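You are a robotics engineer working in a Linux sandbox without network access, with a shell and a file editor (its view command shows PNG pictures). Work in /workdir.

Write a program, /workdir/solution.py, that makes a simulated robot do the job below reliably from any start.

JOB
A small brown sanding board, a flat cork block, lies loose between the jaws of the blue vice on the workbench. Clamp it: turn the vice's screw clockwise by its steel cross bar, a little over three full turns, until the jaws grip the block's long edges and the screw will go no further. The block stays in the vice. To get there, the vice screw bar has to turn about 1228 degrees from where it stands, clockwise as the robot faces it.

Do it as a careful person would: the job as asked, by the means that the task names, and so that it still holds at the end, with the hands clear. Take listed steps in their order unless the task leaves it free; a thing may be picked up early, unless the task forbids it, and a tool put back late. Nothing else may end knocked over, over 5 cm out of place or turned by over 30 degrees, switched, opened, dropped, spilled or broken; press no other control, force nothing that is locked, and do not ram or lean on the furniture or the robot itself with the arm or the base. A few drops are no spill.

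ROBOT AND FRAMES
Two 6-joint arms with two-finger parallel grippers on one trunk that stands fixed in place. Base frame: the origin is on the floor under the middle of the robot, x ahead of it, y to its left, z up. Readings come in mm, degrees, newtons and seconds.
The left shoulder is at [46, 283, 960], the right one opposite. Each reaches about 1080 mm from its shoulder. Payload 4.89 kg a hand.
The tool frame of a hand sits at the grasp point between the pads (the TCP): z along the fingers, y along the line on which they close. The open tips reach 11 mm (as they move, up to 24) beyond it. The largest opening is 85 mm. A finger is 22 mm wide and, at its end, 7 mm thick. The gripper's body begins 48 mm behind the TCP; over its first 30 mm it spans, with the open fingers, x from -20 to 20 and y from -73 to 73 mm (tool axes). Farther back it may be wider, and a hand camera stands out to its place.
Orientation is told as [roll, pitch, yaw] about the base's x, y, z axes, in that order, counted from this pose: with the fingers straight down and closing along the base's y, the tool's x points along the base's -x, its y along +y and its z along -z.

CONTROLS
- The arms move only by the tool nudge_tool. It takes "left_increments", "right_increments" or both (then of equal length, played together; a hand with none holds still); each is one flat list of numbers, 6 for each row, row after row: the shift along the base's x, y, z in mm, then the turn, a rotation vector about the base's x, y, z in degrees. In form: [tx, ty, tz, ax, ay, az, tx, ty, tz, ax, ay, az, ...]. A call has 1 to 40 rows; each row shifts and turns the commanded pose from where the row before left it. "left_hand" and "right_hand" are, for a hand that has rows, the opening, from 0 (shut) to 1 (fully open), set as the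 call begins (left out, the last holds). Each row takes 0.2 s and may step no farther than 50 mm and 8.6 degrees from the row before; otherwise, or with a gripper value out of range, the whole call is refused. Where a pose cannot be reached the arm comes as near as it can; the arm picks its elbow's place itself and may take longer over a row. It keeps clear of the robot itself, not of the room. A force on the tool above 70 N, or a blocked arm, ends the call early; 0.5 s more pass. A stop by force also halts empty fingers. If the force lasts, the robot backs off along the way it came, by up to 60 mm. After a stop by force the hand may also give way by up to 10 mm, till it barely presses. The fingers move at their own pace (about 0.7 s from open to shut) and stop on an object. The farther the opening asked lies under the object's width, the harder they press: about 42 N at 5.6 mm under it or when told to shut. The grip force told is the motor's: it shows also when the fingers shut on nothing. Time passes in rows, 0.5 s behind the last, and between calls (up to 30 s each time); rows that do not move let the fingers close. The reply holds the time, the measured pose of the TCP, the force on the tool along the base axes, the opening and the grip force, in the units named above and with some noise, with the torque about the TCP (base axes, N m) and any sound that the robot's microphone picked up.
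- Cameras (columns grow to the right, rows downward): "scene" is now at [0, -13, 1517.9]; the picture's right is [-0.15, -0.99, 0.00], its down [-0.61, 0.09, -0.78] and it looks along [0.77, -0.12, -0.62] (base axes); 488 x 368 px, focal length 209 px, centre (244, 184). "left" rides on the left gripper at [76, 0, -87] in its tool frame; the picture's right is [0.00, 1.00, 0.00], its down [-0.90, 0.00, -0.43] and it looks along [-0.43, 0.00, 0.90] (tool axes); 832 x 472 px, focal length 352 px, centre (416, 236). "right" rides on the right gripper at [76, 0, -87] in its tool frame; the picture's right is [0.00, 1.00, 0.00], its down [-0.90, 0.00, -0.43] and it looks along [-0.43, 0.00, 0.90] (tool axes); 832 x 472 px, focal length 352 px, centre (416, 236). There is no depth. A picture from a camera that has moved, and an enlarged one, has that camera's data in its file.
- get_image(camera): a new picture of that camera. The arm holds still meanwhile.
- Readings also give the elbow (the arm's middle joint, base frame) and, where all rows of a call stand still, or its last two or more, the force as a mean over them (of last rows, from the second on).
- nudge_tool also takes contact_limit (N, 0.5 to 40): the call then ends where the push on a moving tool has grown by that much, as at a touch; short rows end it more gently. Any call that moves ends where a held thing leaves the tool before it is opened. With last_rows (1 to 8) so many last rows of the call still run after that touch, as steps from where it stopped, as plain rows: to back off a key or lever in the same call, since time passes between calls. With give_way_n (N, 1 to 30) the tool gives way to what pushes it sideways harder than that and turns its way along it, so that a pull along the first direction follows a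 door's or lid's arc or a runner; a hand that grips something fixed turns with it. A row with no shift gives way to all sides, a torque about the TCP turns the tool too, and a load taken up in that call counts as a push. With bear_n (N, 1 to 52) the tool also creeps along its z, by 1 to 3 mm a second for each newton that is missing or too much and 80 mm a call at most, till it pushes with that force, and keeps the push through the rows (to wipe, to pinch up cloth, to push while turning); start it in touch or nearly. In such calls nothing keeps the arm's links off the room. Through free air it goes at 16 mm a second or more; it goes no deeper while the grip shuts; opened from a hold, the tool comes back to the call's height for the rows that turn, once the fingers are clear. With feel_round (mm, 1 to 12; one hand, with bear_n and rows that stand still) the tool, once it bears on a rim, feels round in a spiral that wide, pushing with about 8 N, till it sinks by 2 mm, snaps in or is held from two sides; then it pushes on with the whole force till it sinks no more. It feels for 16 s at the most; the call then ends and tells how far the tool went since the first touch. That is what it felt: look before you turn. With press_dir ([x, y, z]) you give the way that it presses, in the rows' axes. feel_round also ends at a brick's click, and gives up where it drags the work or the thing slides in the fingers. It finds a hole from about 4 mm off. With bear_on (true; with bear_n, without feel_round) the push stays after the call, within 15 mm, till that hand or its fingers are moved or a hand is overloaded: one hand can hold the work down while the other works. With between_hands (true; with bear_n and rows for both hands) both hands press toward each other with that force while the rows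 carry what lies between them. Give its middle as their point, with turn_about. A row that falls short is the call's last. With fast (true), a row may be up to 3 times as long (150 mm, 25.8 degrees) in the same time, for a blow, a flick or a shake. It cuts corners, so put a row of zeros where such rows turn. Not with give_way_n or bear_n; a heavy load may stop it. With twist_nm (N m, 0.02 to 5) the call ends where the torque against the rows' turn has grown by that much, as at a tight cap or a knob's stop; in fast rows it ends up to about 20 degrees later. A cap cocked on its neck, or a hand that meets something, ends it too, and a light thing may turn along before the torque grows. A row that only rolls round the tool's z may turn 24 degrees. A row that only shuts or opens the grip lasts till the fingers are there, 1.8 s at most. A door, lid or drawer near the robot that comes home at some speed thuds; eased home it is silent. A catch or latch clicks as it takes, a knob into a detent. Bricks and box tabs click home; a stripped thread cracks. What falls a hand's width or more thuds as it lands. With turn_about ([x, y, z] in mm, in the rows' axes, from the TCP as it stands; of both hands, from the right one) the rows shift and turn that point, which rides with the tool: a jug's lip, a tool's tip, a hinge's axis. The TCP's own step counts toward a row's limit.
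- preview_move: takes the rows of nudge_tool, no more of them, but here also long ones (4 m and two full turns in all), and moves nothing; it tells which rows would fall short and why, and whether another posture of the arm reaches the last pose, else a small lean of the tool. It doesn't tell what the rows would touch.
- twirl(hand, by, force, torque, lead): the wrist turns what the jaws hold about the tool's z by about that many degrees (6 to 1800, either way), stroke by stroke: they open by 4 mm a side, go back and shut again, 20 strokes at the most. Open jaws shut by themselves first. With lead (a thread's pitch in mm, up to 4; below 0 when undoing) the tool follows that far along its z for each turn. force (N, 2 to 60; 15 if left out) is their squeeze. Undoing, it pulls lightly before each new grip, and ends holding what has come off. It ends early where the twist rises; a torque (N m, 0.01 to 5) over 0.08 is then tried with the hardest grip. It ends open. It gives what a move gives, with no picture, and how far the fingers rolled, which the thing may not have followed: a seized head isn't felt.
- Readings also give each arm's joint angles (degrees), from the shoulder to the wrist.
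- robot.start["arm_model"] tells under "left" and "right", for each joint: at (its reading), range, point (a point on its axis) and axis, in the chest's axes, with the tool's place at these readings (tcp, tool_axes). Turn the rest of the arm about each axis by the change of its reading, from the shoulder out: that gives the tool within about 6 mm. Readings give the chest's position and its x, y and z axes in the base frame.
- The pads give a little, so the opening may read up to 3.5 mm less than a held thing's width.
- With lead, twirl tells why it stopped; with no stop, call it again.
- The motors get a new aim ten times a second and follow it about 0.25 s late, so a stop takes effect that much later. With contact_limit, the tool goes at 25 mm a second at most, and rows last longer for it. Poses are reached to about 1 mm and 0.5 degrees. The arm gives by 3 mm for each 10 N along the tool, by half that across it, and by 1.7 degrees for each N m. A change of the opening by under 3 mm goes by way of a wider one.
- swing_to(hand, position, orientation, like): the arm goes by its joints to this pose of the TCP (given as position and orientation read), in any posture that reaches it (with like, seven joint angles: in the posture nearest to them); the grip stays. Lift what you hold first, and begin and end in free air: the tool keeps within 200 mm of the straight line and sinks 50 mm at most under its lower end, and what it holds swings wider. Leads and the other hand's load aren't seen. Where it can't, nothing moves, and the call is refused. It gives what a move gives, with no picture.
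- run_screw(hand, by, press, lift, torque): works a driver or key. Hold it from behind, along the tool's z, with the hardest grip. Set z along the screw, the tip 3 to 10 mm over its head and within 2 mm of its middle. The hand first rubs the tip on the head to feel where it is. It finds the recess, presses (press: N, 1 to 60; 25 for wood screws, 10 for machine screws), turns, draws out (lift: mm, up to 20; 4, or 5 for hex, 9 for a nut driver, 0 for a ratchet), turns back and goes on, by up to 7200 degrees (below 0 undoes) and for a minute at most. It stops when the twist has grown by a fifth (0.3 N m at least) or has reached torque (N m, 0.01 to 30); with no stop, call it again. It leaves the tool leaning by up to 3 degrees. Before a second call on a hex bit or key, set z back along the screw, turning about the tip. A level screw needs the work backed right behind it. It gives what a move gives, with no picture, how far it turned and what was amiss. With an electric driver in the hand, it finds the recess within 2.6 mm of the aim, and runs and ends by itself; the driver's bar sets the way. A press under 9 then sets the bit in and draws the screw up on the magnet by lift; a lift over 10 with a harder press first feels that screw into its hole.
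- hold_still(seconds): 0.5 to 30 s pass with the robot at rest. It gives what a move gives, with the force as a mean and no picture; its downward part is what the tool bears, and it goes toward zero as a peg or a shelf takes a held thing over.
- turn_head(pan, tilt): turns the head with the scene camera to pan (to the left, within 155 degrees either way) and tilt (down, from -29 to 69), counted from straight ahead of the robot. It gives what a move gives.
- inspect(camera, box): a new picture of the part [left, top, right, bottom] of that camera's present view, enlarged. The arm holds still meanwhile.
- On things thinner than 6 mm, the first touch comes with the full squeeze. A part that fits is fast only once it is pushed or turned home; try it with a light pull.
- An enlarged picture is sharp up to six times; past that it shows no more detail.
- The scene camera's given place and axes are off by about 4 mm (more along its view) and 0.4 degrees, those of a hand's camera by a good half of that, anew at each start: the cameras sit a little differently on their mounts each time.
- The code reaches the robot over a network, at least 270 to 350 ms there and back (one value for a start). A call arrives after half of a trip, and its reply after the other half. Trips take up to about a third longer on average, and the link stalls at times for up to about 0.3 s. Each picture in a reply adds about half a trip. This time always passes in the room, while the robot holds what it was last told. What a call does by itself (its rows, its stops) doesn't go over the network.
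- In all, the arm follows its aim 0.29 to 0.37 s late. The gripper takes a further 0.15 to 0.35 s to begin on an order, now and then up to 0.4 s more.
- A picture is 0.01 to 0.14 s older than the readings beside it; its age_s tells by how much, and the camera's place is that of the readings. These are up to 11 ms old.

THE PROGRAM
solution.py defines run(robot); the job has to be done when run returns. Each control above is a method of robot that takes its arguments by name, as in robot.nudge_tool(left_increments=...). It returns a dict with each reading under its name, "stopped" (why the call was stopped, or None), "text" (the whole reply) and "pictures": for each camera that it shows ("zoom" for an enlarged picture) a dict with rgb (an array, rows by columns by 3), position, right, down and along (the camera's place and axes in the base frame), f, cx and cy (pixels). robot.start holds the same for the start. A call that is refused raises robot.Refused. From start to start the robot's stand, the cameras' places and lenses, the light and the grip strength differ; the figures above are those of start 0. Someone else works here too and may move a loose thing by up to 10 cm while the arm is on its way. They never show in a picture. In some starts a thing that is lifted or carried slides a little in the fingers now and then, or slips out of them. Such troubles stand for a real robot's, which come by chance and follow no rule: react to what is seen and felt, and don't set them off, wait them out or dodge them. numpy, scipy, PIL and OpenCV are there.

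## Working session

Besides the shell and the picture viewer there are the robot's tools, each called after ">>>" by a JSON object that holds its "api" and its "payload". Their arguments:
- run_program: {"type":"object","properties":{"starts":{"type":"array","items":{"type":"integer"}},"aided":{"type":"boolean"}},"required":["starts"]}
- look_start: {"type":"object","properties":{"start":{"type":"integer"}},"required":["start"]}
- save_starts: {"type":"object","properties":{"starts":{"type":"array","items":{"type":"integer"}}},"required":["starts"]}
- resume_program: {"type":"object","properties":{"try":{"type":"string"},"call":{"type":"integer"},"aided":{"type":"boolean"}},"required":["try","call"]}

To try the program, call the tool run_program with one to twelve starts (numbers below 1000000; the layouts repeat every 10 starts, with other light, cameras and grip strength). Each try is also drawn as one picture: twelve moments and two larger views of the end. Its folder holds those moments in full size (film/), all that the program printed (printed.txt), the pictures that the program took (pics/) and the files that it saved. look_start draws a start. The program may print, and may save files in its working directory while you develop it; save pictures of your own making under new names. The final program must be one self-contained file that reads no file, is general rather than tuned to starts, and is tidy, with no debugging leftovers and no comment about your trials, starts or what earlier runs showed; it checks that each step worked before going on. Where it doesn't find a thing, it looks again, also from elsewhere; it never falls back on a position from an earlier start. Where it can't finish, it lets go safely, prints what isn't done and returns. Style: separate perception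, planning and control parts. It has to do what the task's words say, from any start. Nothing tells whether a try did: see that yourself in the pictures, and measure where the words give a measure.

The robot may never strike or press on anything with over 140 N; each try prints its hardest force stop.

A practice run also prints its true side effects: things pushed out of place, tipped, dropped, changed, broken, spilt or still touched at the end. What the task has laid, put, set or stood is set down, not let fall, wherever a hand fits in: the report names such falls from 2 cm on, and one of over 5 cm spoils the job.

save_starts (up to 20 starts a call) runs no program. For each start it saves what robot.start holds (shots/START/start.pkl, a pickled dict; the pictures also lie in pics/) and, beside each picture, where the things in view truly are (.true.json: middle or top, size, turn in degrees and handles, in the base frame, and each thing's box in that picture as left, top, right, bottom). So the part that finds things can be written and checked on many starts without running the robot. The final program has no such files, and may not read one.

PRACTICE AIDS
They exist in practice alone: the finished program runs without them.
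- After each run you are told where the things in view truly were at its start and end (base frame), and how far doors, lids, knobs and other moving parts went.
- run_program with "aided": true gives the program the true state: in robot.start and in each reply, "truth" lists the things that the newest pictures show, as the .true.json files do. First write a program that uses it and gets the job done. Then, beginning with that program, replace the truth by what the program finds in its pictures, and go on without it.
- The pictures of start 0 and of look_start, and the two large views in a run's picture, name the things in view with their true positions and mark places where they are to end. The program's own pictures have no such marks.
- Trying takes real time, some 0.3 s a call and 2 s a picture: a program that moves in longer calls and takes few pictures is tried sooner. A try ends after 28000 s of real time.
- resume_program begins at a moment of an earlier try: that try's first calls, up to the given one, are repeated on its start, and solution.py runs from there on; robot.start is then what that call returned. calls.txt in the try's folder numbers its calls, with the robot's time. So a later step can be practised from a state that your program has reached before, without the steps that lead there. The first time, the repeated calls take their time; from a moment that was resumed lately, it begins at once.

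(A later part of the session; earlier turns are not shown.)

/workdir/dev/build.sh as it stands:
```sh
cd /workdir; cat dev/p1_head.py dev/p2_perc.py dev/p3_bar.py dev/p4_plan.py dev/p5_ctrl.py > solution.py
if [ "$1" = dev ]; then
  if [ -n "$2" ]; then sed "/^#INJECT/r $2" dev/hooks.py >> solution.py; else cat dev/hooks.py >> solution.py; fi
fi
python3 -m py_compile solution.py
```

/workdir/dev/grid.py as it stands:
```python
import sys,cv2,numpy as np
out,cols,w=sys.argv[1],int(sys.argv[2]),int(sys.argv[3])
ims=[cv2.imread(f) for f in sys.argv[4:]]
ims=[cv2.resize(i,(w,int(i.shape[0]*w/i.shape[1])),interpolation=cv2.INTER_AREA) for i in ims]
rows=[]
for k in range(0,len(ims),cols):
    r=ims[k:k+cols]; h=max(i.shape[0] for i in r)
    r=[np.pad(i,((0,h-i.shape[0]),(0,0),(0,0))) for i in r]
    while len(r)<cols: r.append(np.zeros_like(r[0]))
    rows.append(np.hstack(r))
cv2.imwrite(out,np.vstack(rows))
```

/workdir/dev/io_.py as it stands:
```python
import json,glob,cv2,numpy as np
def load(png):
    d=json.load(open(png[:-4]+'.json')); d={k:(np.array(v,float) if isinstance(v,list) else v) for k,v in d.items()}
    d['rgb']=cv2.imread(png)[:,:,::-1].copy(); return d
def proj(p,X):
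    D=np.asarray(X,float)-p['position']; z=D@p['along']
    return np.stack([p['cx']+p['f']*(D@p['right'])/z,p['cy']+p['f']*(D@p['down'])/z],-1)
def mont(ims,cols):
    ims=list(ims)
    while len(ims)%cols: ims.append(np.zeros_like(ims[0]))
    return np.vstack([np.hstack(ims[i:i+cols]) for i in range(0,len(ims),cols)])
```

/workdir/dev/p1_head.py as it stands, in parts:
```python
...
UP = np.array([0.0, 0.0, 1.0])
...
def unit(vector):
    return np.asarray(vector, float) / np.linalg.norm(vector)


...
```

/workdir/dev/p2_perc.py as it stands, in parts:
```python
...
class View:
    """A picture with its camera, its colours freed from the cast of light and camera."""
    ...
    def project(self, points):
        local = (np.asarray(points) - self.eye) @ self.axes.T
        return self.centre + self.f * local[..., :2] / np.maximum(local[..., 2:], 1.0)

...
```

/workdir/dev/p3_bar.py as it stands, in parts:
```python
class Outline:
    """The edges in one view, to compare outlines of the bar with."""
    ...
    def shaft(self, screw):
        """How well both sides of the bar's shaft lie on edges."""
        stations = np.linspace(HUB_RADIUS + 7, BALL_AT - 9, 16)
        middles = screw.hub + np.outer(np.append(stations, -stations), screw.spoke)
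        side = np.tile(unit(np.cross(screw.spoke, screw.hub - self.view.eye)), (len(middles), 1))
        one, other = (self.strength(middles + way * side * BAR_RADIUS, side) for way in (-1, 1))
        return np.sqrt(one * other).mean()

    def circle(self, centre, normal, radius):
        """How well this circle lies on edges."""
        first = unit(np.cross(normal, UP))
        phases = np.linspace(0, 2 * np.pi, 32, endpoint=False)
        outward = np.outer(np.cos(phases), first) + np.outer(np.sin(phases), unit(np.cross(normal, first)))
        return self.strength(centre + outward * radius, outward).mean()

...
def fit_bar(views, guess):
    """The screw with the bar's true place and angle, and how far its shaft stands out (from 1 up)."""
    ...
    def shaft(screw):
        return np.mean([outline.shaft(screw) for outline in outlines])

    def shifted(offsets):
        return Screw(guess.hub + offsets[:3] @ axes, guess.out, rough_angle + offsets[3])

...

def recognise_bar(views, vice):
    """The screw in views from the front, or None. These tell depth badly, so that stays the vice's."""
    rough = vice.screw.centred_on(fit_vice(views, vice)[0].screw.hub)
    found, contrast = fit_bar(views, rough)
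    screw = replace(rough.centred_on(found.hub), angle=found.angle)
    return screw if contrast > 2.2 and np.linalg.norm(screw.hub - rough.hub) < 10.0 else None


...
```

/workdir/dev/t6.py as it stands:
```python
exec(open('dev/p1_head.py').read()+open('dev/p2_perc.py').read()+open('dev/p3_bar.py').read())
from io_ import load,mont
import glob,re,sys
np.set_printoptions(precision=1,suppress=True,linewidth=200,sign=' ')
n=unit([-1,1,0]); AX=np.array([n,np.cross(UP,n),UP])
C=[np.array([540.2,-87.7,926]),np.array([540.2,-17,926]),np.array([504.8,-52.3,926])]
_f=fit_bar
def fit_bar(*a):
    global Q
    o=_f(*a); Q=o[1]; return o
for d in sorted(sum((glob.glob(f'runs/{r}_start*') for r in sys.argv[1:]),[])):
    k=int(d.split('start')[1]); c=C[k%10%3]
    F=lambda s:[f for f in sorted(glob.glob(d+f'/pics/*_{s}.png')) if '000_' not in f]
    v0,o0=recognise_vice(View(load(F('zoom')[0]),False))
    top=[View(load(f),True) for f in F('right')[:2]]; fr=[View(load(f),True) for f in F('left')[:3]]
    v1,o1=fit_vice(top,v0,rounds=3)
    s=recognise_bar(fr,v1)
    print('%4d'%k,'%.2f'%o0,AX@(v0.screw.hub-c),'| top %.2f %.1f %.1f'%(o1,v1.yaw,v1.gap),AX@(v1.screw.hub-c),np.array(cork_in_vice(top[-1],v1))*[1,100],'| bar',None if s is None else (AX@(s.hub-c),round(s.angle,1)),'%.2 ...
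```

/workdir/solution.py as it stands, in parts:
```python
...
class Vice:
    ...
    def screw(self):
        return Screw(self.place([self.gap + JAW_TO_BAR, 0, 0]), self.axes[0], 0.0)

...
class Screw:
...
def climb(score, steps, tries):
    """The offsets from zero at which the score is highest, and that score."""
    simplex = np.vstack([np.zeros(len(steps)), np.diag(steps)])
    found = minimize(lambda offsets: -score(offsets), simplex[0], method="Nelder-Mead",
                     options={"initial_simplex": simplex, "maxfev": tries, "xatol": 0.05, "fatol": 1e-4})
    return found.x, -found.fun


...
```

>>> {"api": "run_program", "payload": {"starts": [2000,2001,2002,2003,2004,2005,2006,2007,2008,2009,31415,777771], "aided": false}}

```text
start 2000: the program ran to its end; ended at 247 s after 73 calls; force stops 0; side effects: none; picture: runs/014_start2000/film.png
truly, at the start (base frame, mm): vice screw bar middle [540.0, -88.0, 926.0], turned to 3828.0 degrees (shut 0.0, open 200.0); sanding block middle [614.0, -162.0, 957.0], turned 45.0 degrees; vice jaw middle [593.0, -141.0, 950.0], slid to 63.8 (shut 0.0, open 80.0); black chopstick middle [529.0, -430.0, 883.0], turned -133.0 degrees; black chopstick middle [544.0, -446.0, 883.0], turned -134.0 degrees; red chopstick middle [578.0, -480.0, 883.0], turned -137.0 degrees; red chopstick middle [594.0, -495.0, 883.0], turned -138.0 degrees
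truly, at the end (base frame, mm): vice screw bar middle [555.0, -102.0, 926.0], turned to 2609.7 degrees (shut 0.0, open 200.0); sanding block middle [622.0, -170.0, 957.0], turned 45.0 degrees; vice jaw middle [607.0, -155.0, 950.0], slid to 43.5 (shut 0.0, open 80.0); black chopstick middle [529.0, -430.0, 883.0], turned -133.0 degrees; black chopstick middle [544.0, -446.0, 883.0], turned -134.0 degrees; red chopstick middle [578.0, -480.0, 883.0], turned -137.0 degrees; red chopstick middle [594.0, -495.0, 883.0], turned -138.0 degrees
truly, parts that move: vice screw bar turns from 0 (shut) to 200 (open) degrees: 3828 at the start, 2609.7 to 3828 on the way, 2609.7 at the end; vice jaw slides from 0 (shut) to 80 (open) mm: 63.8 at the start, 43.5 to 63.8 on the way, 43.5 at the end
Done: the screw came tight after 1220 degrees, and the jaws, 62 mm apart, hold the block.

start 2001: the program ran to its end; ended at 245 s after 73 calls; force stops 0; side effects: none; picture: runs/014_start2001/film.png
truly, at the start (base frame, mm): vice screw bar middle [540.0, -17.0, 926.0], turned to 3828.0 degrees (shut 0.0, open 200.0); sanding block middle [614.0, -91.0, 957.0], turned 45.0 degrees; vice jaw middle [593.0, -70.0, 950.0], slid to 63.8 (shut 0.0, open 80.0); black chopstick middle [529.0, -359.0, 883.0], turned -133.0 degrees; black chopstick middle [544.0, -375.0, 883.0], turned -134.0 degrees; red chopstick middle [578.0, -409.0, 883.0], turned -137.0 degrees; red chopstick middle [594.0, -424.0, 883.0], turned -138.0 degrees
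truly, at the end (base frame, mm): vice screw bar middle [555.0, -31.0, 926.0], turned to 2609.6 degrees (shut 0.0, open 200.0); sanding block middle [622.0, -99.0, 957.0], turned 45.0 degrees; vice jaw middle [607.0, -84.0, 950.0], slid to 43.5 (shut 0.0, open 80.0); black chopstick middle [529.0, -359.0, 883.0], turned -133.0 degrees; black chopstick middle [544.0, -375.0, 883.0], turned -134.0 degrees; red chopstick middle [578.0, -409.0, 883.0], turned -137.0 degrees; red chopstick middle [594.0, -424.0, 883.0], turned -138.0 degrees
truly, parts that move: vice screw bar turns from 0 (shut) to 200 (open) degrees: 3828 at the start, 2609.6 to 3830.6 on the way, 2609.6 at the end; vice jaw slides from 0 (shut) to 80 (open) mm: 63.8 at the start, 43.5 to 63.8 on the way, 43.5 at the end
Done: the screw came tight after 1217 degrees, and the jaws, 63 mm apart, hold the block.

start 2002: the program ran to its end; ended at 244 s after 73 calls; force stops 0; side effects: none; picture: runs/014_start2002/film.png
truly, at the start (base frame, mm): vice screw bar middle [505.0, -52.0, 926.0], turned to 3828.0 degrees (shut 0.0, open 200.0); sanding block middle [579.0, -127.0, 957.0], turned 45.0 degrees; vice jaw middle [558.0, -105.0, 950.0], slid to 63.8 (shut 0.0, open 80.0); black chopstick middle [493.0, -395.0, 883.0], turned -133.0 degrees; black chopstick middle [509.0, -410.0, 883.0], turned -134.0 degrees; red chopstick middle [543.0, -444.0, 883.0], turned -137.0 degrees; red chopstick middle [559.0, -460.0, 883.0], turned -138.0 degrees
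truly, at the end (base frame, mm): vice screw bar middle [519.0, -67.0, 926.0], turned to 2609.6 degrees (shut 0.0, open 200.0); sanding block middle [587.0, -135.0, 957.0], turned 45.0 degrees; vice jaw middle [572.0, -120.0, 950.0], slid to 43.5 (shut 0.0, open 80.0); black chopstick middle [493.0, -395.0, 883.0], turned -133.0 degrees; black chopstick middle [509.0, -410.0, 883.0], turned -134.0 degrees; red chopstick middle [543.0, -444.0, 883.0], turned -137.0 degrees; red chopstick middle [559.0, -460.0, 883.0], turned -138.0 degrees
truly, parts that move: vice screw bar turns from 0 (shut) to 200 (open) degrees: 3828 at the start, 2609.6 to 3828 on the way, 2609.6 at the end; vice jaw slides from 0 (shut) to 80 (open) mm: 63.8 at the start, 43.5 to 63.8 on the way, 43.5 at the end
Done: the screw came tight after 1219 degrees, and the jaws, 62 mm apart, hold the block.

start 2003: the program ran to its end; ended at 244 s after 74 calls; force stops 0; side effects: none; picture: runs/014_start2003/film.png
truly, at the start (base frame, mm): vice screw bar middle [540.0, -88.0, 926.0], turned to 3828.0 degrees (shut 0.0, open 200.0); sanding block middle [614.0, -162.0, 957.0], turned 45.0 degrees; vice jaw middle [593.0, -141.0, 950.0], slid to 63.8 (shut 0.0, open 80.0); black chopstick middle [529.0, -430.0, 883.0], turned -133.0 degrees; black chopstick middle [544.0, -446.0, 883.0], turned -134.0 degrees; red chopstick middle [578.0, -480.0, 883.0], turned -137.0 degrees; red chopstick middle [594.0, -495.0, 883.0], turned -138.0 degrees; wooden crate middle [827.0, -587.0, 985.0], turned -135.0 degrees
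truly, at the end (base frame, mm): vice screw bar middle [555.0, -102.0, 926.0], turned to 2609.6 degrees (shut 0.0, open 200.0); sanding block middle [622.0, -170.0, 957.0], turned 45.0 degrees; vice jaw middle [607.0, -155.0, 950.0], slid to 43.5 (shut 0.0, open 80.0); black chopstick middle [529.0, -430.0, 883.0], turned -133.0 degrees; black chopstick middle [544.0, -446.0, 883.0], turned -134.0 degrees; red chopstick middle [578.0, -480.0, 883.0], turned -137.0 degrees; red chopstick middle [594.0, -495.0, 883.0], turned -138.0 degrees
truly, parts that move: vice screw bar turns from 0 (shut) to 200 (open) degrees: 3828 at the start, 2609.6 to 3828.1 on the way, 2609.6 at the end; vice jaw slides from 0 (shut) to 80 (open) mm: 63.8 at the start, 43.5 to 63.8 on the way, 43.5 at the end
Done: the screw came tight after 1219 degrees, and the jaws, 62 mm apart, hold the block.

start 2004: the program ran to its end; ended at 309 s after 109 calls; force stops 0; side effects: none; picture: runs/014_start2004/film.png
truly, at the start (base frame, mm): vice screw bar middle [540.0, -17.0, 926.0], turned to 3828.0 degrees (shut 0.0, open 200.0); sanding block middle [614.0, -91.0, 957.0], turned 45.0 degrees; vice jaw middle [593.0, -70.0, 950.0], slid to 63.8 (shut 0.0, open 80.0); black chopstick middle [529.0, -359.0, 883.0], turned -133.0 degrees; black chopstick middle [544.0, -375.0, 883.0], turned -134.0 degrees; red chopstick middle [578.0, -409.0, 883.0], turned -137.0 degrees; red chopstick middle [594.0, -424.0, 883.0], turned -138.0 degrees
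truly, at the end (base frame, mm): vice screw bar middle [555.0, -31.0, 926.0], turned to 2609.5 degrees (shut 0.0, open 200.0); sanding block middle [622.0, -99.0, 957.0], turned 45.0 degrees; vice jaw middle [607.0, -84.0, 950.0], slid to 43.5 (shut 0.0, open 80.0); black chopstick middle [529.0, -359.0, 883.0], turned -133.0 degrees; black chopstick middle [544.0, -375.0, 883.0], turned -134.0 degrees; red chopstick middle [578.0, -409.0, 883.0], turned -137.0 degrees; red chopstick middle [594.0, -424.0, 883.0], turned -138.0 degrees
truly, parts that move: vice screw bar turns from 0 (shut) to 200 (open) degrees: 3828 at the start, 2609.5 to 3828 on the way, 2609.5 at the end; vice jaw slides from 0 (shut) to 80 (open) mm: 63.8 at the start, 43.5 to 63.8 on the way, 43.5 at the end
Done: the screw came tight after 1218 degrees, and the jaws, 62 mm apart, hold the block.

start 2005: the program ran to its end; ended at 430 s after 170 calls; force stops 0; side effects: none; picture: runs/014_start2005/film.png
truly, at the start (base frame, mm): vice screw bar middle [505.0, -52.0, 926.0], turned to 3828.0 degrees (shut 0.0, open 200.0); sanding block middle [579.0, -127.0, 957.0], turned 45.0 degrees; vice jaw middle [558.0, -105.0, 950.0], slid to 63.8 (shut 0.0, open 80.0); black chopstick middle [493.0, -395.0, 883.0], turned -133.0 degrees; black chopstick middle [509.0, -410.0, 883.0], turned -134.0 degrees; red chopstick middle [543.0, -444.0, 883.0], turned -137.0 degrees; red chopstick middle [559.0, -460.0, 883.0], turned -138.0 degrees; wooden crate middle [792.0, -552.0, 985.0], turned -135.0 degrees
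truly, at the end (base frame, mm): vice screw bar middle [519.0, -67.0, 926.0], turned to 2609.7 degrees (shut 0.0, open 200.0); sanding block middle [587.0, -135.0, 957.0], turned 45.0 degrees; vice jaw middle [572.0, -120.0, 950.0], slid to 43.5 (shut 0.0, open 80.0); black chopstick middle [493.0, -395.0, 883.0], turned -133.0 degrees; black chopstick middle [509.0, -410.0, 883.0], turned -134.0 degrees; red chopstick middle [543.0, -444.0, 883.0], turned -137.0 degrees; red chopstick middle [559.0, -460.0, 883.0], turned -138.0 degrees
truly, parts that move: vice screw bar turns from 0 (shut) to 200 (open) degrees: 3828 at the start, 2609.7 to 3828 on the way, 2609.7 at the end; vice jaw slides from 0 (shut) to 80 (open) mm: 63.8 at the start, 43.5 to 63.8 on the way, 43.5 at the end; left finishing bench drawer slides from 0 (shut) to 385 (open) mm: 0 at the start, 0 to 0 on the way, 0 at the end
Done: the screw came tight after 1217 degrees, and the jaws, 63 mm apart, hold the block.

start 2006: the program ran to its end; ended at 288 s after 100 calls; force stops 0; side effects: none; picture: runs/014_start2006/film.png
truly, at the start (base frame, mm): vice screw bar middle [540.0, -88.0, 926.0], turned to 3828.0 degrees (shut 0.0, open 200.0); sanding block middle [614.0, -162.0, 957.0], turned 45.0 degrees; vice jaw middle [593.0, -141.0, 950.0], slid to 63.8 (shut 0.0, open 80.0); black chopstick middle [529.0, -430.0, 883.0], turned -133.0 degrees; black chopstick middle [544.0, -446.0, 883.0], turned -134.0 degrees; red chopstick middle [578.0, -480.0, 883.0], turned -137.0 degrees; red chopstick middle [594.0, -495.0, 883.0], turned -138.0 degrees
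truly, at the end (base frame, mm): vice screw bar middle [555.0, -102.0, 926.0], turned to 2609.6 degrees (shut 0.0, open 200.0); sanding block middle [622.0, -170.0, 957.0], turned 45.0 degrees; vice jaw middle [607.0, -155.0, 950.0], slid to 43.5 (shut 0.0, open 80.0); black chopstick middle [529.0, -430.0, 883.0], turned -133.0 degrees; black chopstick middle [544.0, -446.0, 883.0], turned -134.0 degrees; red chopstick middle [578.0, -480.0, 883.0], turned -137.0 degrees; red chopstick middle [594.0, -495.0, 883.0], turned -138.0 degrees
truly, parts that move: vice screw bar turns from 0 (shut) to 200 (open) degrees: 3828 at the start, 2609.6 to 3828.1 on the way, 2609.6 at the end; vice jaw slides from 0 (shut) to 80 (open) mm: 63.8 at the start, 43.5 to 63.8 on the way, 43.5 at the end; left finishing bench drawer slides from 0 (shut) to 385 (open) mm: 0 at the start, 0 to 0 on the way, 0 at the end
Done: the screw came tight after 1219 degrees, and the jaws, 62 mm apart, hold the block.

start 2007: the program ran to its end; ended at 287 s after 93 calls; force stops 0; side effects: none; picture: runs/014_start2007/film.png
truly, at the start (base frame, mm): vice screw bar middle [540.0, -17.0, 926.0], turned to 3828.0 degrees (shut 0.0, open 200.0); sanding block middle [614.0, -91.0, 957.0], turned 45.0 degrees; vice jaw middle [593.0, -70.0, 950.0], slid to 63.8 (shut 0.0, open 80.0); black chopstick middle [529.0, -359.0, 883.0], turned -133.0 degrees; black chopstick middle [544.0, -375.0, 883.0], turned -134.0 degrees; red chopstick middle [578.0, -409.0, 883.0], turned -137.0 degrees; red chopstick middle [594.0, -424.0, 883.0], turned -138.0 degrees
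truly, at the end (base frame, mm): vice screw bar middle [555.0, -31.0, 926.0], turned to 2609.5 degrees (shut 0.0, open 200.0); sanding block middle [622.0, -99.0, 957.0], turned 45.0 degrees; vice jaw middle [607.0, -84.0, 950.0], slid to 43.5 (shut 0.0, open 80.0); black chopstick middle [529.0, -359.0, 883.0], turned -133.0 degrees; black chopstick middle [544.0, -375.0, 883.0], turned -134.0 degrees; red chopstick middle [578.0, -409.0, 883.0], turned -137.0 degrees; red chopstick middle [594.0, -424.0, 883.0], turned -138.0 degrees
truly, parts that move: vice screw bar turns from 0 (shut) to 200 (open) degrees: 3828 at the start, 2609.5 to 3828 on the way, 2609.5 at the end; vice jaw slides from 0 (shut) to 80 (open) mm: 63.8 at the start, 43.5 to 63.8 on the way, 43.5 at the end
Done: the screw came tight after 1220 degrees, and the jaws, 62 mm apart, hold the block.

start 2008: the program ran to its end; ended at 237 s after 72 calls; force stops 0; side effects: none; picture: runs/014_start2008/film.png
truly, at the start (base frame, mm): vice screw bar middle [505.0, -52.0, 926.0], turned to 3828.0 degrees (shut 0.0, open 200.0); sanding block middle [579.0, -127.0, 957.0], turned 45.0 degrees; vice jaw middle [558.0, -105.0, 950.0], slid to 63.8 (shut 0.0, open 80.0); black chopstick middle [493.0, -395.0, 883.0], turned -133.0 degrees; black chopstick middle [509.0, -410.0, 883.0], turned -134.0 degrees; red chopstick middle [543.0, -444.0, 883.0], turned -137.0 degrees; red chopstick middle [559.0, -460.0, 883.0], turned -138.0 degrees
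truly, at the end (base frame, mm): vice screw bar middle [519.0, -67.0, 926.0], turned to 2609.6 degrees (shut 0.0, open 200.0); sanding block middle [587.0, -135.0, 957.0], turned 45.0 degrees; vice jaw middle [572.0, -120.0, 950.0], slid to 43.5 (shut 0.0, open 80.0); black chopstick middle [493.0, -395.0, 883.0], turned -133.0 degrees; black chopstick middle [509.0, -410.0, 883.0], turned -134.0 degrees; red chopstick middle [543.0, -444.0, 883.0], turned -137.0 degrees; red chopstick middle [559.0, -460.0, 883.0], turned -138.0 degrees
truly, parts that move: vice screw bar turns from 0 (shut) to 200 (open) degrees: 3828 at the start, 2609.6 to 3828.9 on the way, 2609.6 at the end; vice jaw slides from 0 (shut) to 80 (open) mm: 63.8 at the start, 43.5 to 63.8 on the way, 43.5 at the end
Done: the screw came tight after 1218 degrees, and the jaws, 63 mm apart, hold the block.

start 2009: the program ran to its end; ended at 337 s after 123 calls; force stops 0; side effects: none; picture: runs/014_start2009/film.png
truly, at the start (base frame, mm): vice screw bar middle [540.0, -88.0, 926.0], turned to 3828.0 degrees (shut 0.0, open 200.0); sanding block middle [614.0, -162.0, 957.0], turned 45.0 degrees; vice jaw middle [593.0, -141.0, 950.0], slid to 63.8 (shut 0.0, open 80.0); black chopstick middle [529.0, -430.0, 883.0], turned -133.0 degrees; black chopstick middle [544.0, -446.0, 883.0], turned -134.0 degrees; red chopstick middle [578.0, -480.0, 883.0], turned -137.0 degrees; red chopstick middle [594.0, -495.0, 883.0], turned -138.0 degrees; wooden crate middle [827.0, -587.0, 985.0], turned -135.0 degrees
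truly, at the end (base frame, mm): vice screw bar middle [555.0, -102.0, 926.0], turned to 2609.5 degrees (shut 0.0, open 200.0); sanding block middle [622.0, -170.0, 957.0], turned 45.0 degrees; vice jaw middle [607.0, -155.0, 950.0], slid to 43.5 (shut 0.0, open 80.0); black chopstick middle [529.0, -430.0, 883.0], turned -133.0 degrees; black chopstick middle [544.0, -446.0, 883.0], turned -134.0 degrees; red chopstick middle [578.0, -480.0, 883.0], turned -137.0 degrees; red chopstick middle [594.0, -495.0, 883.0], turned -138.0 degrees
truly, parts that move: vice screw bar turns from 0 (shut) to 200 (open) degrees: 3828 at the start, 2609.5 to 3828 on the way, 2609.5 at the end; vice jaw slides from 0 (shut) to 80 (open) mm: 63.8 at the start, 43.5 to 63.8 on the way, 43.5 at the end; left finishing bench drawer slides from 0 (shut) to 385 (open) mm: 0 at the start, 0 to 0 on the way, 0 at the end
Done: the screw came tight after 1217 degrees, and the jaws, 62 mm apart, hold the block.

start 31415: the program ran to its end; ended at 242 s after 74 calls; force stops 0; side effects: none; picture: runs/014_start31415/film.png
truly, at the start (base frame, mm): vice screw bar middle [505.0, -52.0, 926.0], turned to 3828.0 degrees (shut 0.0, open 200.0); sanding block middle [579.0, -127.0, 957.0], turned 45.0 degrees; vice jaw middle [558.0, -105.0, 950.0], slid to 63.8 (shut 0.0, open 80.0); red chopstick middle [543.0, -444.0, 883.0], turned -137.0 degrees; black chopstick middle [509.0, -410.0, 883.0], turned -134.0 degrees; red chopstick middle [559.0, -460.0, 883.0], turned -138.0 degrees; black chopstick middle [493.0, -395.0, 883.0], turned -133.0 degrees; wooden crate middle [792.0, -552.0, 985.0], turned -135.0 degrees; left finishing bench drawer middle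 [472.0, -537.0, 758.0], slid to 0.0 (shut 0.0, open 385.0)
truly, at the end (base frame, mm): vice screw bar middle [519.0, -67.0, 926.0], turned to 2609.5 degrees (shut 0.0, open 200.0); sanding block middle [587.0, -135.0, 957.0], turned 45.0 degrees; vice jaw middle [572.0, -120.0, 950.0], slid to 43.5 (shut 0.0, open 80.0); black chopstick middle [493.0, -395.0, 883.0], turned -133.0 degrees; black chopstick middle [509.0, -410.0, 883.0], turned -134.0 degrees; red chopstick middle [543.0, -444.0, 883.0], turned -137.0 degrees; red chopstick middle [559.0, -460.0, 883.0], turned -138.0 degrees
truly, parts that move: vice screw bar turns from 0 (shut) to 200 (open) degrees: 3828 at the start, 2609.5 to 3828 on the way, 2609.5 at the end; vice jaw slides from 0 (shut) to 80 (open) mm: 63.8 at the start, 43.5 to 63.8 on the way, 43.5 at the end; left finishing bench drawer slides from 0 (shut) to 385 (open) mm: 0 at the start, 0 to 0 on the way, 0 at the end
Done: the screw came tight after 1218 degrees, and the jaws, 62 mm apart, hold the block.

start 777771: the program ran to its end; ended at 360 s after 144 calls; force stops 0; side effects: none; picture: runs/014_start777771/film.png
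truly, at the start (base frame, mm): vice screw bar middle [540.0, -17.0, 926.0], turned to 3828.0 degrees (shut 0.0, open 200.0); sanding block middle [614.0, -91.0, 957.0], turned 45.0 degrees; vice jaw middle [593.0, -70.0, 950.0], slid to 63.8 (shut 0.0, open 80.0); black chopstick middle [529.0, -359.0, 883.0], turned -133.0 degrees; black chopstick middle [544.0, -375.0, 883.0], turned -134.0 degrees; red chopstick middle [578.0, -409.0, 883.0], turned -137.0 degrees; red chopstick middle [594.0, -424.0, 883.0], turned -138.0 degrees
truly, at the end (base frame, mm): vice screw bar middle [555.0, -31.0, 926.0], turned to 2609.4 degrees (shut 0.0, open 200.0); sanding block middle [622.0, -99.0, 957.0], turned 45.0 degrees; vice jaw middle [607.0, -84.0, 950.0], slid to 43.5 (shut 0.0, open 80.0); black chopstick middle [529.0, -359.0, 883.0], turned -133.0 degrees; black chopstick middle [544.0, -375.0, 883.0], turned -134.0 degrees; red chopstick middle [578.0, -409.0, 883.0], turned -137.0 degrees; red chopstick middle [594.0, -424.0, 883.0], turned -138.0 degrees
truly, parts that move: vice screw bar turns from 0 (shut) to 200 (open) degrees: 3828 at the start, 2609.4 to 3828 on the way, 2609.4 at the end; vice jaw slides from 0 (shut) to 80 (open) mm: 63.8 at the start, 43.5 to 63.8 on the way, 43.5 at the end; left finishing bench drawer slides from 0 (shut) to 385 (open) mm: 0 at the start, 0 to 0 on the way, 0 at the end
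Done: the screw came tight after 1222 degrees, and the jaws, 62 mm apart, hold the block.
```

```bash
cd /workdir && head -c 1500 runs/014_start2005/calls.txt; echo; echo ...; grep -c . runs/014_start*/calls.txt; grep -n -i "stop" runs/014_start2005/calls.txt | cut -c1-260 | head -20; ls runs/014_start2005/pics | head -40; for d in runs/014_start*; do echo $d $(ls $d/pics/*.png | wc -l); done
```

```text
1 0.2 s get_image
2 0.9 s inspect
3 4.8 s nudge_tool
4 7.5 s nudge_tool
5 7.9 s get_image
6 9.7 s nudge_tool
7 10.1 s get_image
8 12.4 s nudge_tool
9 14.9 s nudge_tool
10 19.1 s swing_to
11 21.1 s nudge_tool
12 21.4 s get_image
13 25.6 s nudge_tool
14 26.0 s get_image
15 32.5 s nudge_tool
16 32.8 s get_image
17 42.9 s nudge_tool
18 46.2 s nudge_tool
19 48.9 s nudge_tool
20 54.8 s nudge_tool
21 57.6 s nudge_tool
22 59.1 s nudge_tool
23 60.9 s nudge_tool
24 62.8 s nudge_tool
25 64.7 s nudge_tool
26 66.5 s nudge_tool
27 68.3 s nudge_tool
28 70.1 s nudge_tool
29 71.9 s nudge_tool
30 73.8 s nudge_tool
31 75.6 s nudge_tool
32 77.2 s nudge_tool
33 78.9 s nudge_tool
34 81.8 s nudge_tool
35 85.2 s nudge_tool
36 87.7 s nudge_tool
37 94.7 s nudge_tool
38 97.1 s nudge_tool
39 98.7 s nudge_tool
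40 104.9 s nudge_tool
41 108.3 s nudge_tool
42 110.7 s nudge_tool
43 115.2 s nudge_tool
44 118.0 s nudge_tool
45 119.5 s nudge_tool
46 121.4 s nudge_tool
47 123.2 s nudge_tool
48 125.0 s nudge_tool
49 126.9 s nudge_tool
50 128.7 s nudge_tool
51 130.5 s nudge_tool
52 132.4 s nudge_tool
53 134.3 s nudge_tool
54 136.1 s nudge_tool
55 137.8 s nudge_tool
56 139.4 s nudge_tool
57 141.4 s nudge_tool
58 144.8 s nudge_tool
59 147.3 s nudge_tool
60 153.2 s nudge_tool
61 155.7 s nudge_tool
62 157.3 s nudge_tool
63 163.6 s nudge_tool
64 167.1 s nudge_tool
65 169.3 s nudge_tool
66 174.2 s nudge_tool
67 176.9 s nudge_tool
68 178.3 s nudge_tool
69 180.2 s nudge_tool
70 182.0 s nudge_tool
71 183.9 s nudge_tool
72 
...
runs/014_start2000/calls.txt:73
runs/014_start2001/calls.txt:73
runs/014_start2002/calls.txt:73
runs/014_start2003/calls.txt:74
runs/014_start2004/calls.txt:109
runs/014_start2005/calls.txt:170
runs/014_start2006/calls.txt:100
runs/014_start2007/calls.txt:93
runs/014_start2008/calls.txt:72
runs/014_start2009/calls.txt:123
runs/014_start31415/calls.txt:74
runs/014_start777771/calls.txt:144
000_left.json
000_left.png
000_right.json
000_right.png
000_scene.json
000_scene.png
001_scene.json
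001_scene.png
002_zoom.json
002_zoom.png
006_right.json
006_right.png
008_right.json
008_right.png
015_left.json
015_left.png
017_left.json
017_left.png
020_left.json
020_left.png
207_right.json
207_right.png
runs/014_start2000 11
runs/014_start2001 11
runs/014_start2002 11
runs/014_start2003 11
runs/014_start2004 11
runs/014_start2005 11
runs/014_start2006 11
runs/014_start2007 11
runs/014_start2008 11
runs/014_start2009 11
runs/014_start31415 11
runs/014_start777771 11
```

```bash
cd /workdir && PYTHONPATH=$PYTHONPATH:dev python3 dev/t6.py 014; python3 dev/grid.py dev/g.png 4 416 $(for d in runs/014_start*; do ls $d/pics/*_right.png | tail -1; done)
```

```text
2000 0.86 [ 0.7 -0.9 -0.9] | top 0.93 135.0 64.4 [-3.2  3.7  0.1] [ 109.    99.9] | bar (array([-3.2, -1.8, -1. ]), np.float64(42.2)) 3.57
2001 0.90 [ 6.1 -3.3 -7.8] | top 0.93 135.2 65.5 [-3.6 -1.1 -0.2] [ 110.  100.] | bar (array([-3.6,  3.2,  0.9]), np.float64(41.9)) 3.03
2002 0.91 [-10.9  -3.9 -11.3] | top 0.92 134.9 65.4 [-0.2  1.3  0.8] [ 110.  100.] | bar (array([-0.2,  0.1,  0.9]), np.float64(42.4)) 3.31
2003 0.89 [-19.2  -3.7 -12.1] | top 0.92 135.2 65.5 [-1.7  3.2 -0.7] [ 110.  100.] | bar (array([-1.7,  0. ,  0.3]), np.float64(42.4)) 3.02
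2004 0.93 [ 4.6 -2.2 -3.9] | top 0.92 135.2 64.8 [-1.8  3.6  8.5] [ 109.    99.9] | bar (array([-1.8,  0.5,  1.4]), np.float64(42.1)) 3.31
2005 0.90 [-8.2 -0.9 -9.3] | top 0.92 134.7 65.8 [-0.8  4.   1.4] [ 109.  100.] | bar (array([-0.8,  1.9,  2.5]), np.float64(42.1)) 3.02
2006 0.88 [ 2.2 -9.4 -5.4] | top 0.93 135.2 65.3 [-1.8  1.8 -2.7] [ 109.    99.9] | bar (array([-1.8,  0.7,  1. ]), np.float64(41.9)) 3.41
2007 0.91 [ 2.5 -4.6  1.2] | top 0.93 134.7 65.1 [-1.  -3.5 -3.5] [ 110.    99.8] | bar (array([-1. ,  0.5,  1.6]), np.float64(41.1)) 3.03
2008 0.90 [-7.5 -6.4 -3.7] | top 0.93 134.9 65.2 [-4.   0.9 -2.4] [ 109.  100.] | bar (array([-4. ,  0.1, -1. ]), np.float64(42.7)) 2.81
2009 0.89 [-15.5  -6.  -13.8] | top 0.92 134.9 65.2 [-3.  -0.3 -0.4] [ 110.  100.] | bar (array([-3. , -2.7,  1.6]), np.float64(45.6)) 2.44
31415 0.91 [-5.1 -1.9 -5.6] | top 0.93 134.9 65.6 [-2.3 -0.2  1.5] [ 111.  100.] | bar (array([-2.3,  0.6,  0.9]), np.float64(42.4)) 3.22
777771 0.89 [-16.1  -1.3  -7.5] | top 0.92 135.0 65.5 [ 1.1  4.2 -0.5] [ 109.    99.6] | bar (array([ 1.1, -2.7, -1.1]), np.float64(41.6)) 3.30
```

View /workdir/dev/g.png

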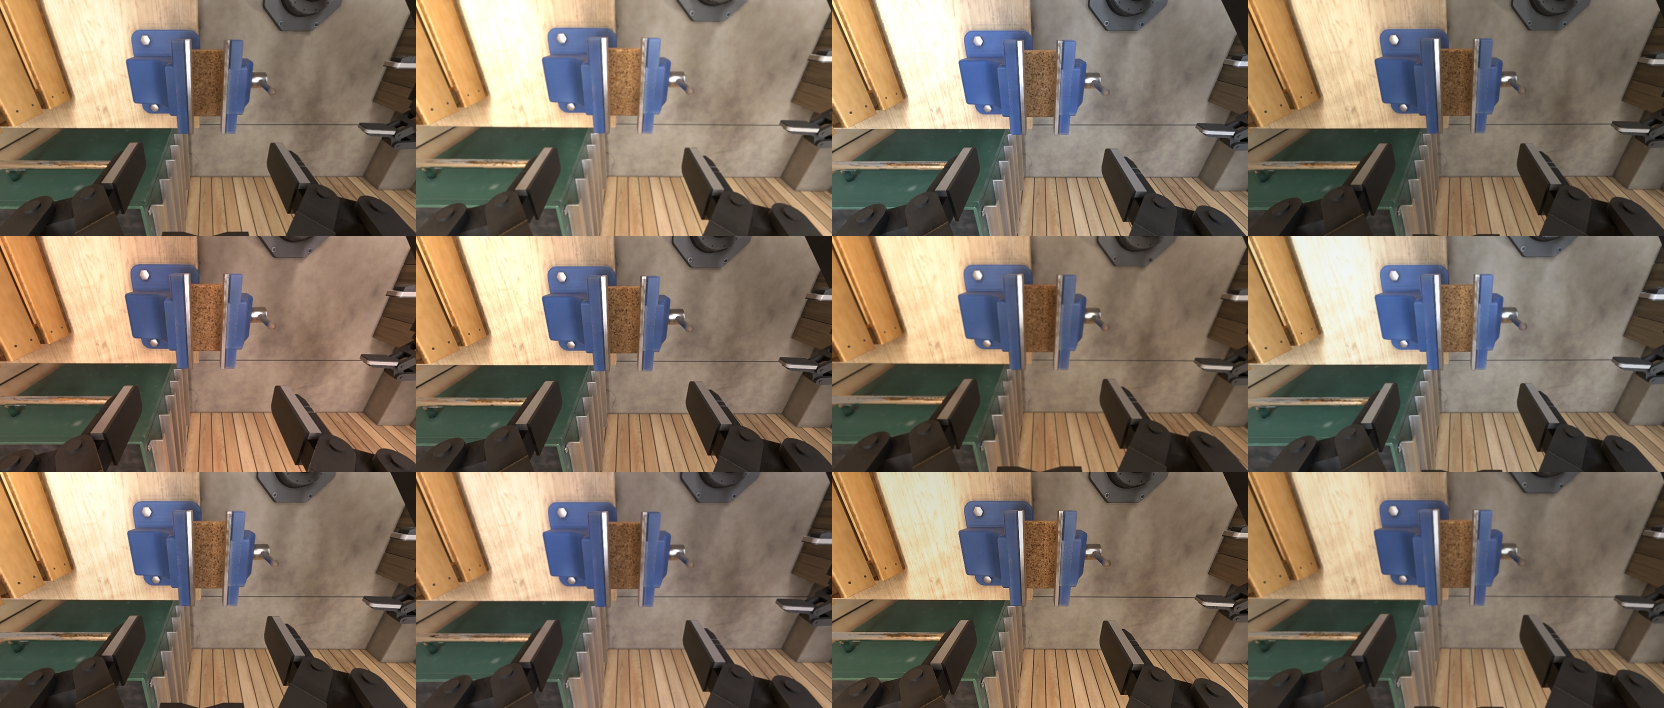

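```bash
cd /workdir && cp solution.py dev/solution_v1_12of12.py && python3 - <<'EOF'
s=open('dev/p3_bar.py').read()
old=s[s.index("    def shifted(offsets):\n        return Screw("):s.index("def recognise_bar")]
new='''    def shifted(screw, offsets):
        return Screw(screw.hub + offsets[:3] @ axes, screw.out, screw.angle + offsets[3])

    def match(screw):
        return np.mean([outline.match(screw) for outline in outlines])

    def refined(draft):
        return shifted(draft, climb(lambda offsets: match(shifted(draft, offsets)), [3.0, 1.5, 1.5, 1.5], 200)[0])

    rough = max((replace(guess, angle=angle) for angle in angles), key=shaft)
    steps = (-4.0, -2.0, 0.0, 2.0, 4.0)
    drafts = [shifted(rough, np.array(offsets)) for offsets in itertools.product([0.0], steps, steps, steps)]
    best = max(map(refined, sorted(drafts, key=match)[-4:]), key=match)
    return best, shaft(best) / np.median([shaft(replace(best, angle=angle)) for angle in angles])


'''
open('dev/p3_bar.py','w').write(s.replace(old,new))
EOF
time PYTHONPATH=$PYTHONPATH:dev python3 dev/t6.py 009 010 011 014 | sed 's/.*| bar/bar/; s/np.float64//; s/array//' | paste - - 
```

```text
bar (([ 1.2,  0.4,  0.6]), (42.6)) 3.00	bar (([-3.3,  0.1, -0. ]), (42.1)) 2.96
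bar (([-0.4, -0.2,  1.3]), (41.3)) 3.08	bar (([-1.3,  0.3,  0.6]), (42.3)) 3.36
bar (([-2.5, -0.5,  0.8]), (41.9)) 2.75	bar (([-1.2,  0.9, -0.4]), (41.9)) 3.05
bar (([-0.6, -3.2, -0.5]), (41.8)) 3.14	bar (([-2.8, -1.4, -2.2]), (42.3)) 2.53
bar (([ 0.4, -2.8, -1.5]), (42.3)) 3.08	bar (([ 3. , -0.2,  0.9]), (41.9)) 3.43
bar (([-3.2, -0.1,  1.8]), (41.8)) 3.61	bar (([-2.3,  1.1,  2.4]), (42.2)) 3.02
bar (([-3.2,  1. ,  1.1]), (41.9)) 3.33	bar (([-1.4,  0.9,  1.9]), (41.7)) 3.63
bar (([-0.6,  0.8, -0.9]), (41.8)) 3.02	bar (([-0.3,  0.1,  1.9]), (42.0)) 3.49
bar (([ 0.1,  1.6,  2.2]), (41.9)) 3.31	bar (([ 1.2,  0.5,  0.3]), (42.1)) 3.30
bar (([-0.1, -1.3, -0.9]), (42.0)) 3.47	bar (([ 0.5,  0.4, -0.3]), (42.1)) 2.92
bar (([-1.8,  0.4,  0.8]), (42.0)) 3.60	bar (([-3.2, -1.8, -1. ]), (42.0)) 3.60
bar (([-3.6,  1.6,  2.2]), (42.3)) 2.97	bar (([-0.2,  0.1,  0.8]), (42.4)) 3.30
bar (([-1.7,  0.1,  0.2]), (42.4)) 3.02	bar (([-1.8,  0.5,  1.4]), (42.1)) 3.31
bar (([-0.8,  1.9,  2.5]), (42.1)) 3.02	bar (([-1.8,  0.8,  1. ]), (41.9)) 3.41
bar (([-1. , -0.2,  1.2]), (41.7)) 3.32	bar (([-4. ,  1.8, -0.9]), (42.4)) 2.59
bar (([-3. , -2.7,  1.6]), (45.6)) 2.44	bar (([-2.3,  0.6,  0.9]), (42.4)) 3.22
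bar (([ 1.1, -2.7, -1.1]), (41.6)) 3.30	
real	2m57.433s
user	2m56.353s
sys	0m0.885s
```

```bash
cd /workdir && cat > dev/inj2.py <<'EOF'
# fault: the first successful tightening is reported as not tight, so the next stroke starts on the hard stop
_pt=push_tight
_N={}
def push_tight(hand,screw):
    s,t=_pt(hand,screw)
    if t and not _N: _N[1]=1; return s,False
    return s,t
EOF
sh dev/build.sh dev dev/inj2.py
```

```text
(no output)
```

>>> {"api": "run_program", "payload": {"starts": [102,2005,777771], "aided": true}}

```text
start 102: the program ran to its end; ended at 279 s after 89 calls; force stops 0; side effects: none; picture: runs/015_start102/film.png
truly, at the start (base frame, mm): vice screw bar middle [505.0, -52.0, 926.0], turned to 3828.0 degrees (shut 0.0, open 200.0); sanding block middle [579.0, -127.0, 957.0], turned 45.0 degrees; vice jaw middle [558.0, -105.0, 950.0], slid to 63.8 (shut 0.0, open 80.0); black chopstick middle [509.0, -410.0, 883.0], turned -134.0 degrees; red chopstick middle [543.0, -444.0, 883.0], turned -137.0 degrees; black chopstick middle [493.0, -395.0, 883.0], turned -133.0 degrees; red chopstick middle [559.0, -460.0, 883.0], turned -138.0 degrees; wooden crate middle [792.0, -552.0, 985.0], turned -135.0 degrees
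truly, at the end (base frame, mm): vice screw bar middle [519.0, -67.0, 926.0], turned to 2609.6 degrees (shut 0.0, open 200.0); sanding block middle [587.0, -135.0, 957.0], turned 45.0 degrees; vice jaw middle [572.0, -120.0, 950.0], slid to 43.5 (shut 0.0, open 80.0); black chopstick middle [493.0, -395.0, 883.0], turned -133.0 degrees; black chopstick middle [509.0, -410.0, 883.0], turned -134.0 degrees; red chopstick middle [543.0, -444.0, 883.0], turned -137.0 degrees; red chopstick middle [559.0, -460.0, 883.0], turned -138.0 degrees
truly, parts that move: vice screw bar turns from 0 (shut) to 200 (open) degrees: 3828 at the start, 2609.6 to 3828.4 on the way, 2609.6 at the end; vice jaw slides from 0 (shut) to 80 (open) mm: 63.8 at the start, 43.5 to 63.8 on the way, 43.5 at the end
Done: the screw came tight after 1219 degrees, and the jaws, 62 mm apart, hold the block.

start 2005: the program ran to its end; ended at 431 s after 169 calls; force stops 0; side effects: none; picture: runs/015_start2005/film.png
truly, at the start (base frame, mm): vice screw bar middle [505.0, -52.0, 926.0], turned to 3828.0 degrees (shut 0.0, open 200.0); sanding block middle [579.0, -127.0, 957.0], turned 45.0 degrees; vice jaw middle [558.0, -105.0, 950.0], slid to 63.8 (shut 0.0, open 80.0); black chopstick middle [493.0, -395.0, 883.0], turned -133.0 degrees; black chopstick middle [509.0, -410.0, 883.0], turned -134.0 degrees; red chopstick middle [543.0, -444.0, 883.0], turned -137.0 degrees; red chopstick middle [559.0, -460.0, 883.0], turned -138.0 degrees; wooden crate middle [792.0, -552.0, 985.0], turned -135.0 degrees
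truly, at the end (base frame, mm): vice screw bar middle [519.0, -67.0, 926.0], turned to 2609.5 degrees (shut 0.0, open 200.0); sanding block middle [587.0, -135.0, 957.0], turned 45.0 degrees; vice jaw middle [572.0, -120.0, 950.0], slid to 43.5 (shut 0.0, open 80.0); black chopstick middle [493.0, -395.0, 883.0], turned -133.0 degrees; black chopstick middle [509.0, -410.0, 883.0], turned -134.0 degrees; red chopstick middle [543.0, -444.0, 883.0], turned -137.0 degrees; red chopstick middle [559.0, -460.0, 883.0], turned -138.0 degrees
truly, parts that move: vice screw bar turns from 0 (shut) to 200 (open) degrees: 3828 at the start, 2609.5 to 3828 on the way, 2609.5 at the end; vice jaw slides from 0 (shut) to 80 (open) mm: 63.8 at the start, 43.5 to 63.8 on the way, 43.5 at the end; left finishing bench drawer slides from 0 (shut) to 385 (open) mm: 0 at the start, 0 to 0 on the way, 0 at the end
Done: the screw came tight after 1217 degrees, and the jaws, 62 mm apart, hold the block.

start 777771: the program ran to its end; ended at 272 s after 90 calls; force stops 0; side effects: none; picture: runs/015_start777771/film.png
truly, at the start (base frame, mm): vice screw bar middle [540.0, -17.0, 926.0], turned to 3828.0 degrees (shut 0.0, open 200.0); sanding block middle [614.0, -91.0, 957.0], turned 45.0 degrees; vice jaw middle [593.0, -70.0, 950.0], slid to 63.8 (shut 0.0, open 80.0); black chopstick middle [529.0, -359.0, 883.0], turned -133.0 degrees; black chopstick middle [544.0, -375.0, 883.0], turned -134.0 degrees; red chopstick middle [578.0, -409.0, 883.0], turned -137.0 degrees; red chopstick middle [594.0, -424.0, 883.0], turned -138.0 degrees
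truly, at the end (base frame, mm): vice screw bar middle [555.0, -31.0, 926.0], turned to 2609.5 degrees (shut 0.0, open 200.0); sanding block middle [622.0, -99.0, 957.0], turned 45.0 degrees; vice jaw middle [607.0, -84.0, 950.0], slid to 43.5 (shut 0.0, open 80.0); black chopstick middle [529.0, -359.0, 883.0], turned -133.0 degrees; black chopstick middle [544.0, -375.0, 883.0], turned -134.0 degrees; red chopstick middle [578.0, -409.0, 883.0], turned -137.0 degrees; red chopstick middle [594.0, -424.0, 883.0], turned -138.0 degrees
truly, parts that move: vice screw bar turns from 0 (shut) to 200 (open) degrees: 3828 at the start, 2609.5 to 3828 on the way, 2609.5 at the end; vice jaw slides from 0 (shut) to 80 (open) mm: 63.8 at the start, 43.5 to 63.8 on the way, 43.5 at the end
Done: the screw came tight after 1221 degrees, and the jaws, 63 mm apart, hold the block.
```

```bash
cd /workdir && cut -c1-150 runs/015_start2005/log.txt | sed 's/array//g' | grep -v take_bar; echo; tail -9 runs/015_start102/log.txt | cut -c1-150| sed 's/array//g'
python3 - <<'EOF'
import sys; sys.path.insert(0,'dev')
exec(open('dev/p1_head.py').read()+open('dev/p2_perc.py').read()+open('dev/p3_bar.py').read())
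from io_ import load,mont
import glob
n=unit([-1,1,0]); c=np.array([540.2,-87.7,926]); AX=np.array([n,np.cross(UP,n),UP])
fs=[f for f in sorted(glob.glob('runs/014_start2009/pics/*_left.png')) if '000_' not in f]
fr=[View(load(f),True) for f in fs]
T=Screw(c,n,42.); W=Screw(c+np.array([-3,-2.7,1.6])@AX,n,45.6)
for v in fr:
    o=Outline(v); print('true %.3f %.3f  wrong %.3f %.3f'%(o.shaft(T),o.match(T),o.shaft(W),o.match(W)))
print(fit_bar(fr,T)[0].angle, AX@(fit_bar(fr,T)[0].hub-c), fit_bar(fr,T)[1])
ims=[]
for f,v in zip(fs,fr):
    im=cv2.resize(load(f)['rgb'],None,fx=2,fy=2)
    for s,col in ((T,(0,255,0)),(W,(255,0,0))):
        for p in (s.hub+77*s.spoke,s.hub-77*s.spoke,s.hub+13*n): cv2.circle(im,tuple(int(x) for x in 2*v.project(p)),3,col,-1)
    ims.append(im[60:700,530:1130])
cv2.imwrite('dev/g.png',np.hstack(ims)[:,:,::-1])
EOF
```

```text
   0.0 recognise_vice ((([ -8.8,  -1.4, -10. ]), 0.0), 135.0, 67.9, 0.9)
   9.7 cork_in_vice (109.0, 1.0)
   9.7 survey_vice ((([-1. ,  4.6,  1.4]), 0.0), 134.82, 65.5, True)
  32.5 fit_bar ((([-3. ,  2.4,  2.8]), 0.0), 41.9, 3.06)
STOP stopped in row 16 (left hand): the force on the tool changed by as much as was asked; the 
  56.3 wind (-28.4, True, (([-0.7,  1.8,  2.6]), 111.9), (11.8, 15.9, ([-0.4,  1.3, -1.2])))
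  78.9 push_tight (-3.0, False, (([-1.1,  1.8,  2.6]), 136.3), (85.2, 0.0, ([ 0.3, -0.1,  0.7])))
  94.4 wind (89.1, False, (([-0.6,  2.5,  2.6]), 225.4), (12.0, 16.6, ([ 4.7, -0. ,  0.4])))
STOP stopped in row 12 (left hand): the force on the tool changed by as much as was asked; the 
 116.0 wind (-17.4, True, (([-1.1,  2. ,  2. ]), 302.6), (12.2, 16.2, ([-4.7,  1.2,  0.5])))
 139.5 push_tight (8.3, False, (([-0.8,  2.7,  2. ]), 327.3), (84.6, 0.1, ([ 0.1,  0.6, -0.4])))
 154.8 wind (89.9, False, (([-0.7,  2.7,  2. ]), 406.6), (12.0, 16.3, ([ 0.3, -1.3, -0.6])))
STOP stopped in row 11 (left hand): the force on the tool changed by as much as was asked; the 
 175.4 wind (-23.9, True, (([-1.1,  2.4,  1.1]), 476.2), (11.8, 16.8, ([-6.7,  0.7, -0.7])))
 198.6 push_tight (1.3, False, (([-0.9,  3.1,  1.1]), 501.0), (85.1, 0.0, ([ 0.5, -0.9, -0.7])))
 213.8 wind (89.3, False, (([-0.9,  3.1,  1.1]), 586.6), (12.2, 16.5, ([-4.5, -1.6,  0.1])))
STOP stopped in row 12 (left hand): the force on the tool changed by as much as was asked; the 
 235.4 wind (-14.7, True, (([-0.8,  3.4,  0.2]), 665.3), (12.2, 15.9, ([-6.5,  0.8, -1.1])))
 257.7 push_tight (11.5, False, (([-0.5,  2.7,  0.2]), 691.3), (85.0, 0.1, ([ 0.2, -1.1, -0. ])))
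 272.3 wind (89.4, False, (([-0.4,  2.7,  0.2]), 767.5), (12.0, 16.2, ([-4.6, -1.3, -0.4])))
 299.0 wind (88.8, False, (([-0.5,  2.7,  0.2]), 946.8), (11.5, 16.2, ([-6.1, -1.8,  0.5])))
STOP stopped in row 21 (left hand): the force on the tool changed by as much as was asked; the 
 323.8 wind (47.5, True, (([-0.7,  2.9, -0.3]), 1087.1), (12.0, 16.3, ([-4.2,  1.8, -0.1])))
 346.8 push_tight (73.3, False, (([-0.4,  2.2, -0.3]), 1112.1), (84.7, 0.0, ([-0.2,  0.6,  0. ])))
STOP stopped in row 16 (left hand): the force on the tool changed by as much as was asked; the 
 366.8 wind (-3.8, True, (([-0.7,  2.2, -0.5]), 1216.1), (12.2, 17.0, ([-0.6,  2.7,  0.9])))
 391.8 push_tight (-0.7, False, (([-0.8,  2.2, -0.5]), 1218.4), (84.7, 0.0, ([ 0.5, -0.2, -0.5])))
STOP stopped in row 2 (left hand): the force on the tool changed by as much as was asked; the c
 402.5 wind (-1.7, True, (([-0.8,  2.2, -0.7]), 1218.4), (11.7, 16.3, ([-0.8, -2.8, -0.7])))
 423.2 push_tight (-0.7, True, (([-0.8,  2.2, -0.7]), 1218.5), (84.8, 0.1, ([-0.9, -0.1, -0.9])))
 430.2 cork_in_vice (109.0, 1.0)
 430.2 survey_vice ((([-1.7,  3.9,  3.8]), 1218.5), 134.75, 44.0, True)

STOP stopped in row 14 (left hand): the force on the tool changed by as much as was asked; the 
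 217.6 wind (-2.9, True, (([ 1.3,  0.3, -0.3]), 1215.6), (11.8, 8.1, ([-3.9,  2.8, -0.8])))
 239.7 push_tight (0.6, False, (([ 1.2,  0.3, -0.3]), 1218.3), (85.3, 0.2, ([-0.6, -0.2, -0.4])))
 249.0 take_bar (True, 0.6, (12.1, 9.3, ([-0.1, -3.7,  0.1])))
STOP stopped in row 2 (left hand): the force on the tool changed by as much as was asked; the c
 250.5 wind (-0.3, True, (([ 1.2,  0.3, -0.2]), 1218.3), (12.1, 8.2, ([ 0.7, -2. ,  0. ])))
 270.9 push_tight (0.9, True, (([ 1.2,  0.3, -0.2]), 1218.4), (85.3, 0.1, ([ 1. ,  0.1, -0.1])))
 277.9 cork_in_vice (110.0, 1.0)
 277.9 survey_vice ((([0.9, 1.9, 7.6]), 1218.4), 135.02, 44.3, True)
true 0.470 0.387  wrong 0.282 0.281
true 0.261 0.266  wrong 0.344 0.327
true 0.297 0.309  wrong 0.320 0.289
42.23688341225839 [ 2.77171184 -1.4279527  -1.02009613] 2.6819113412313142
```

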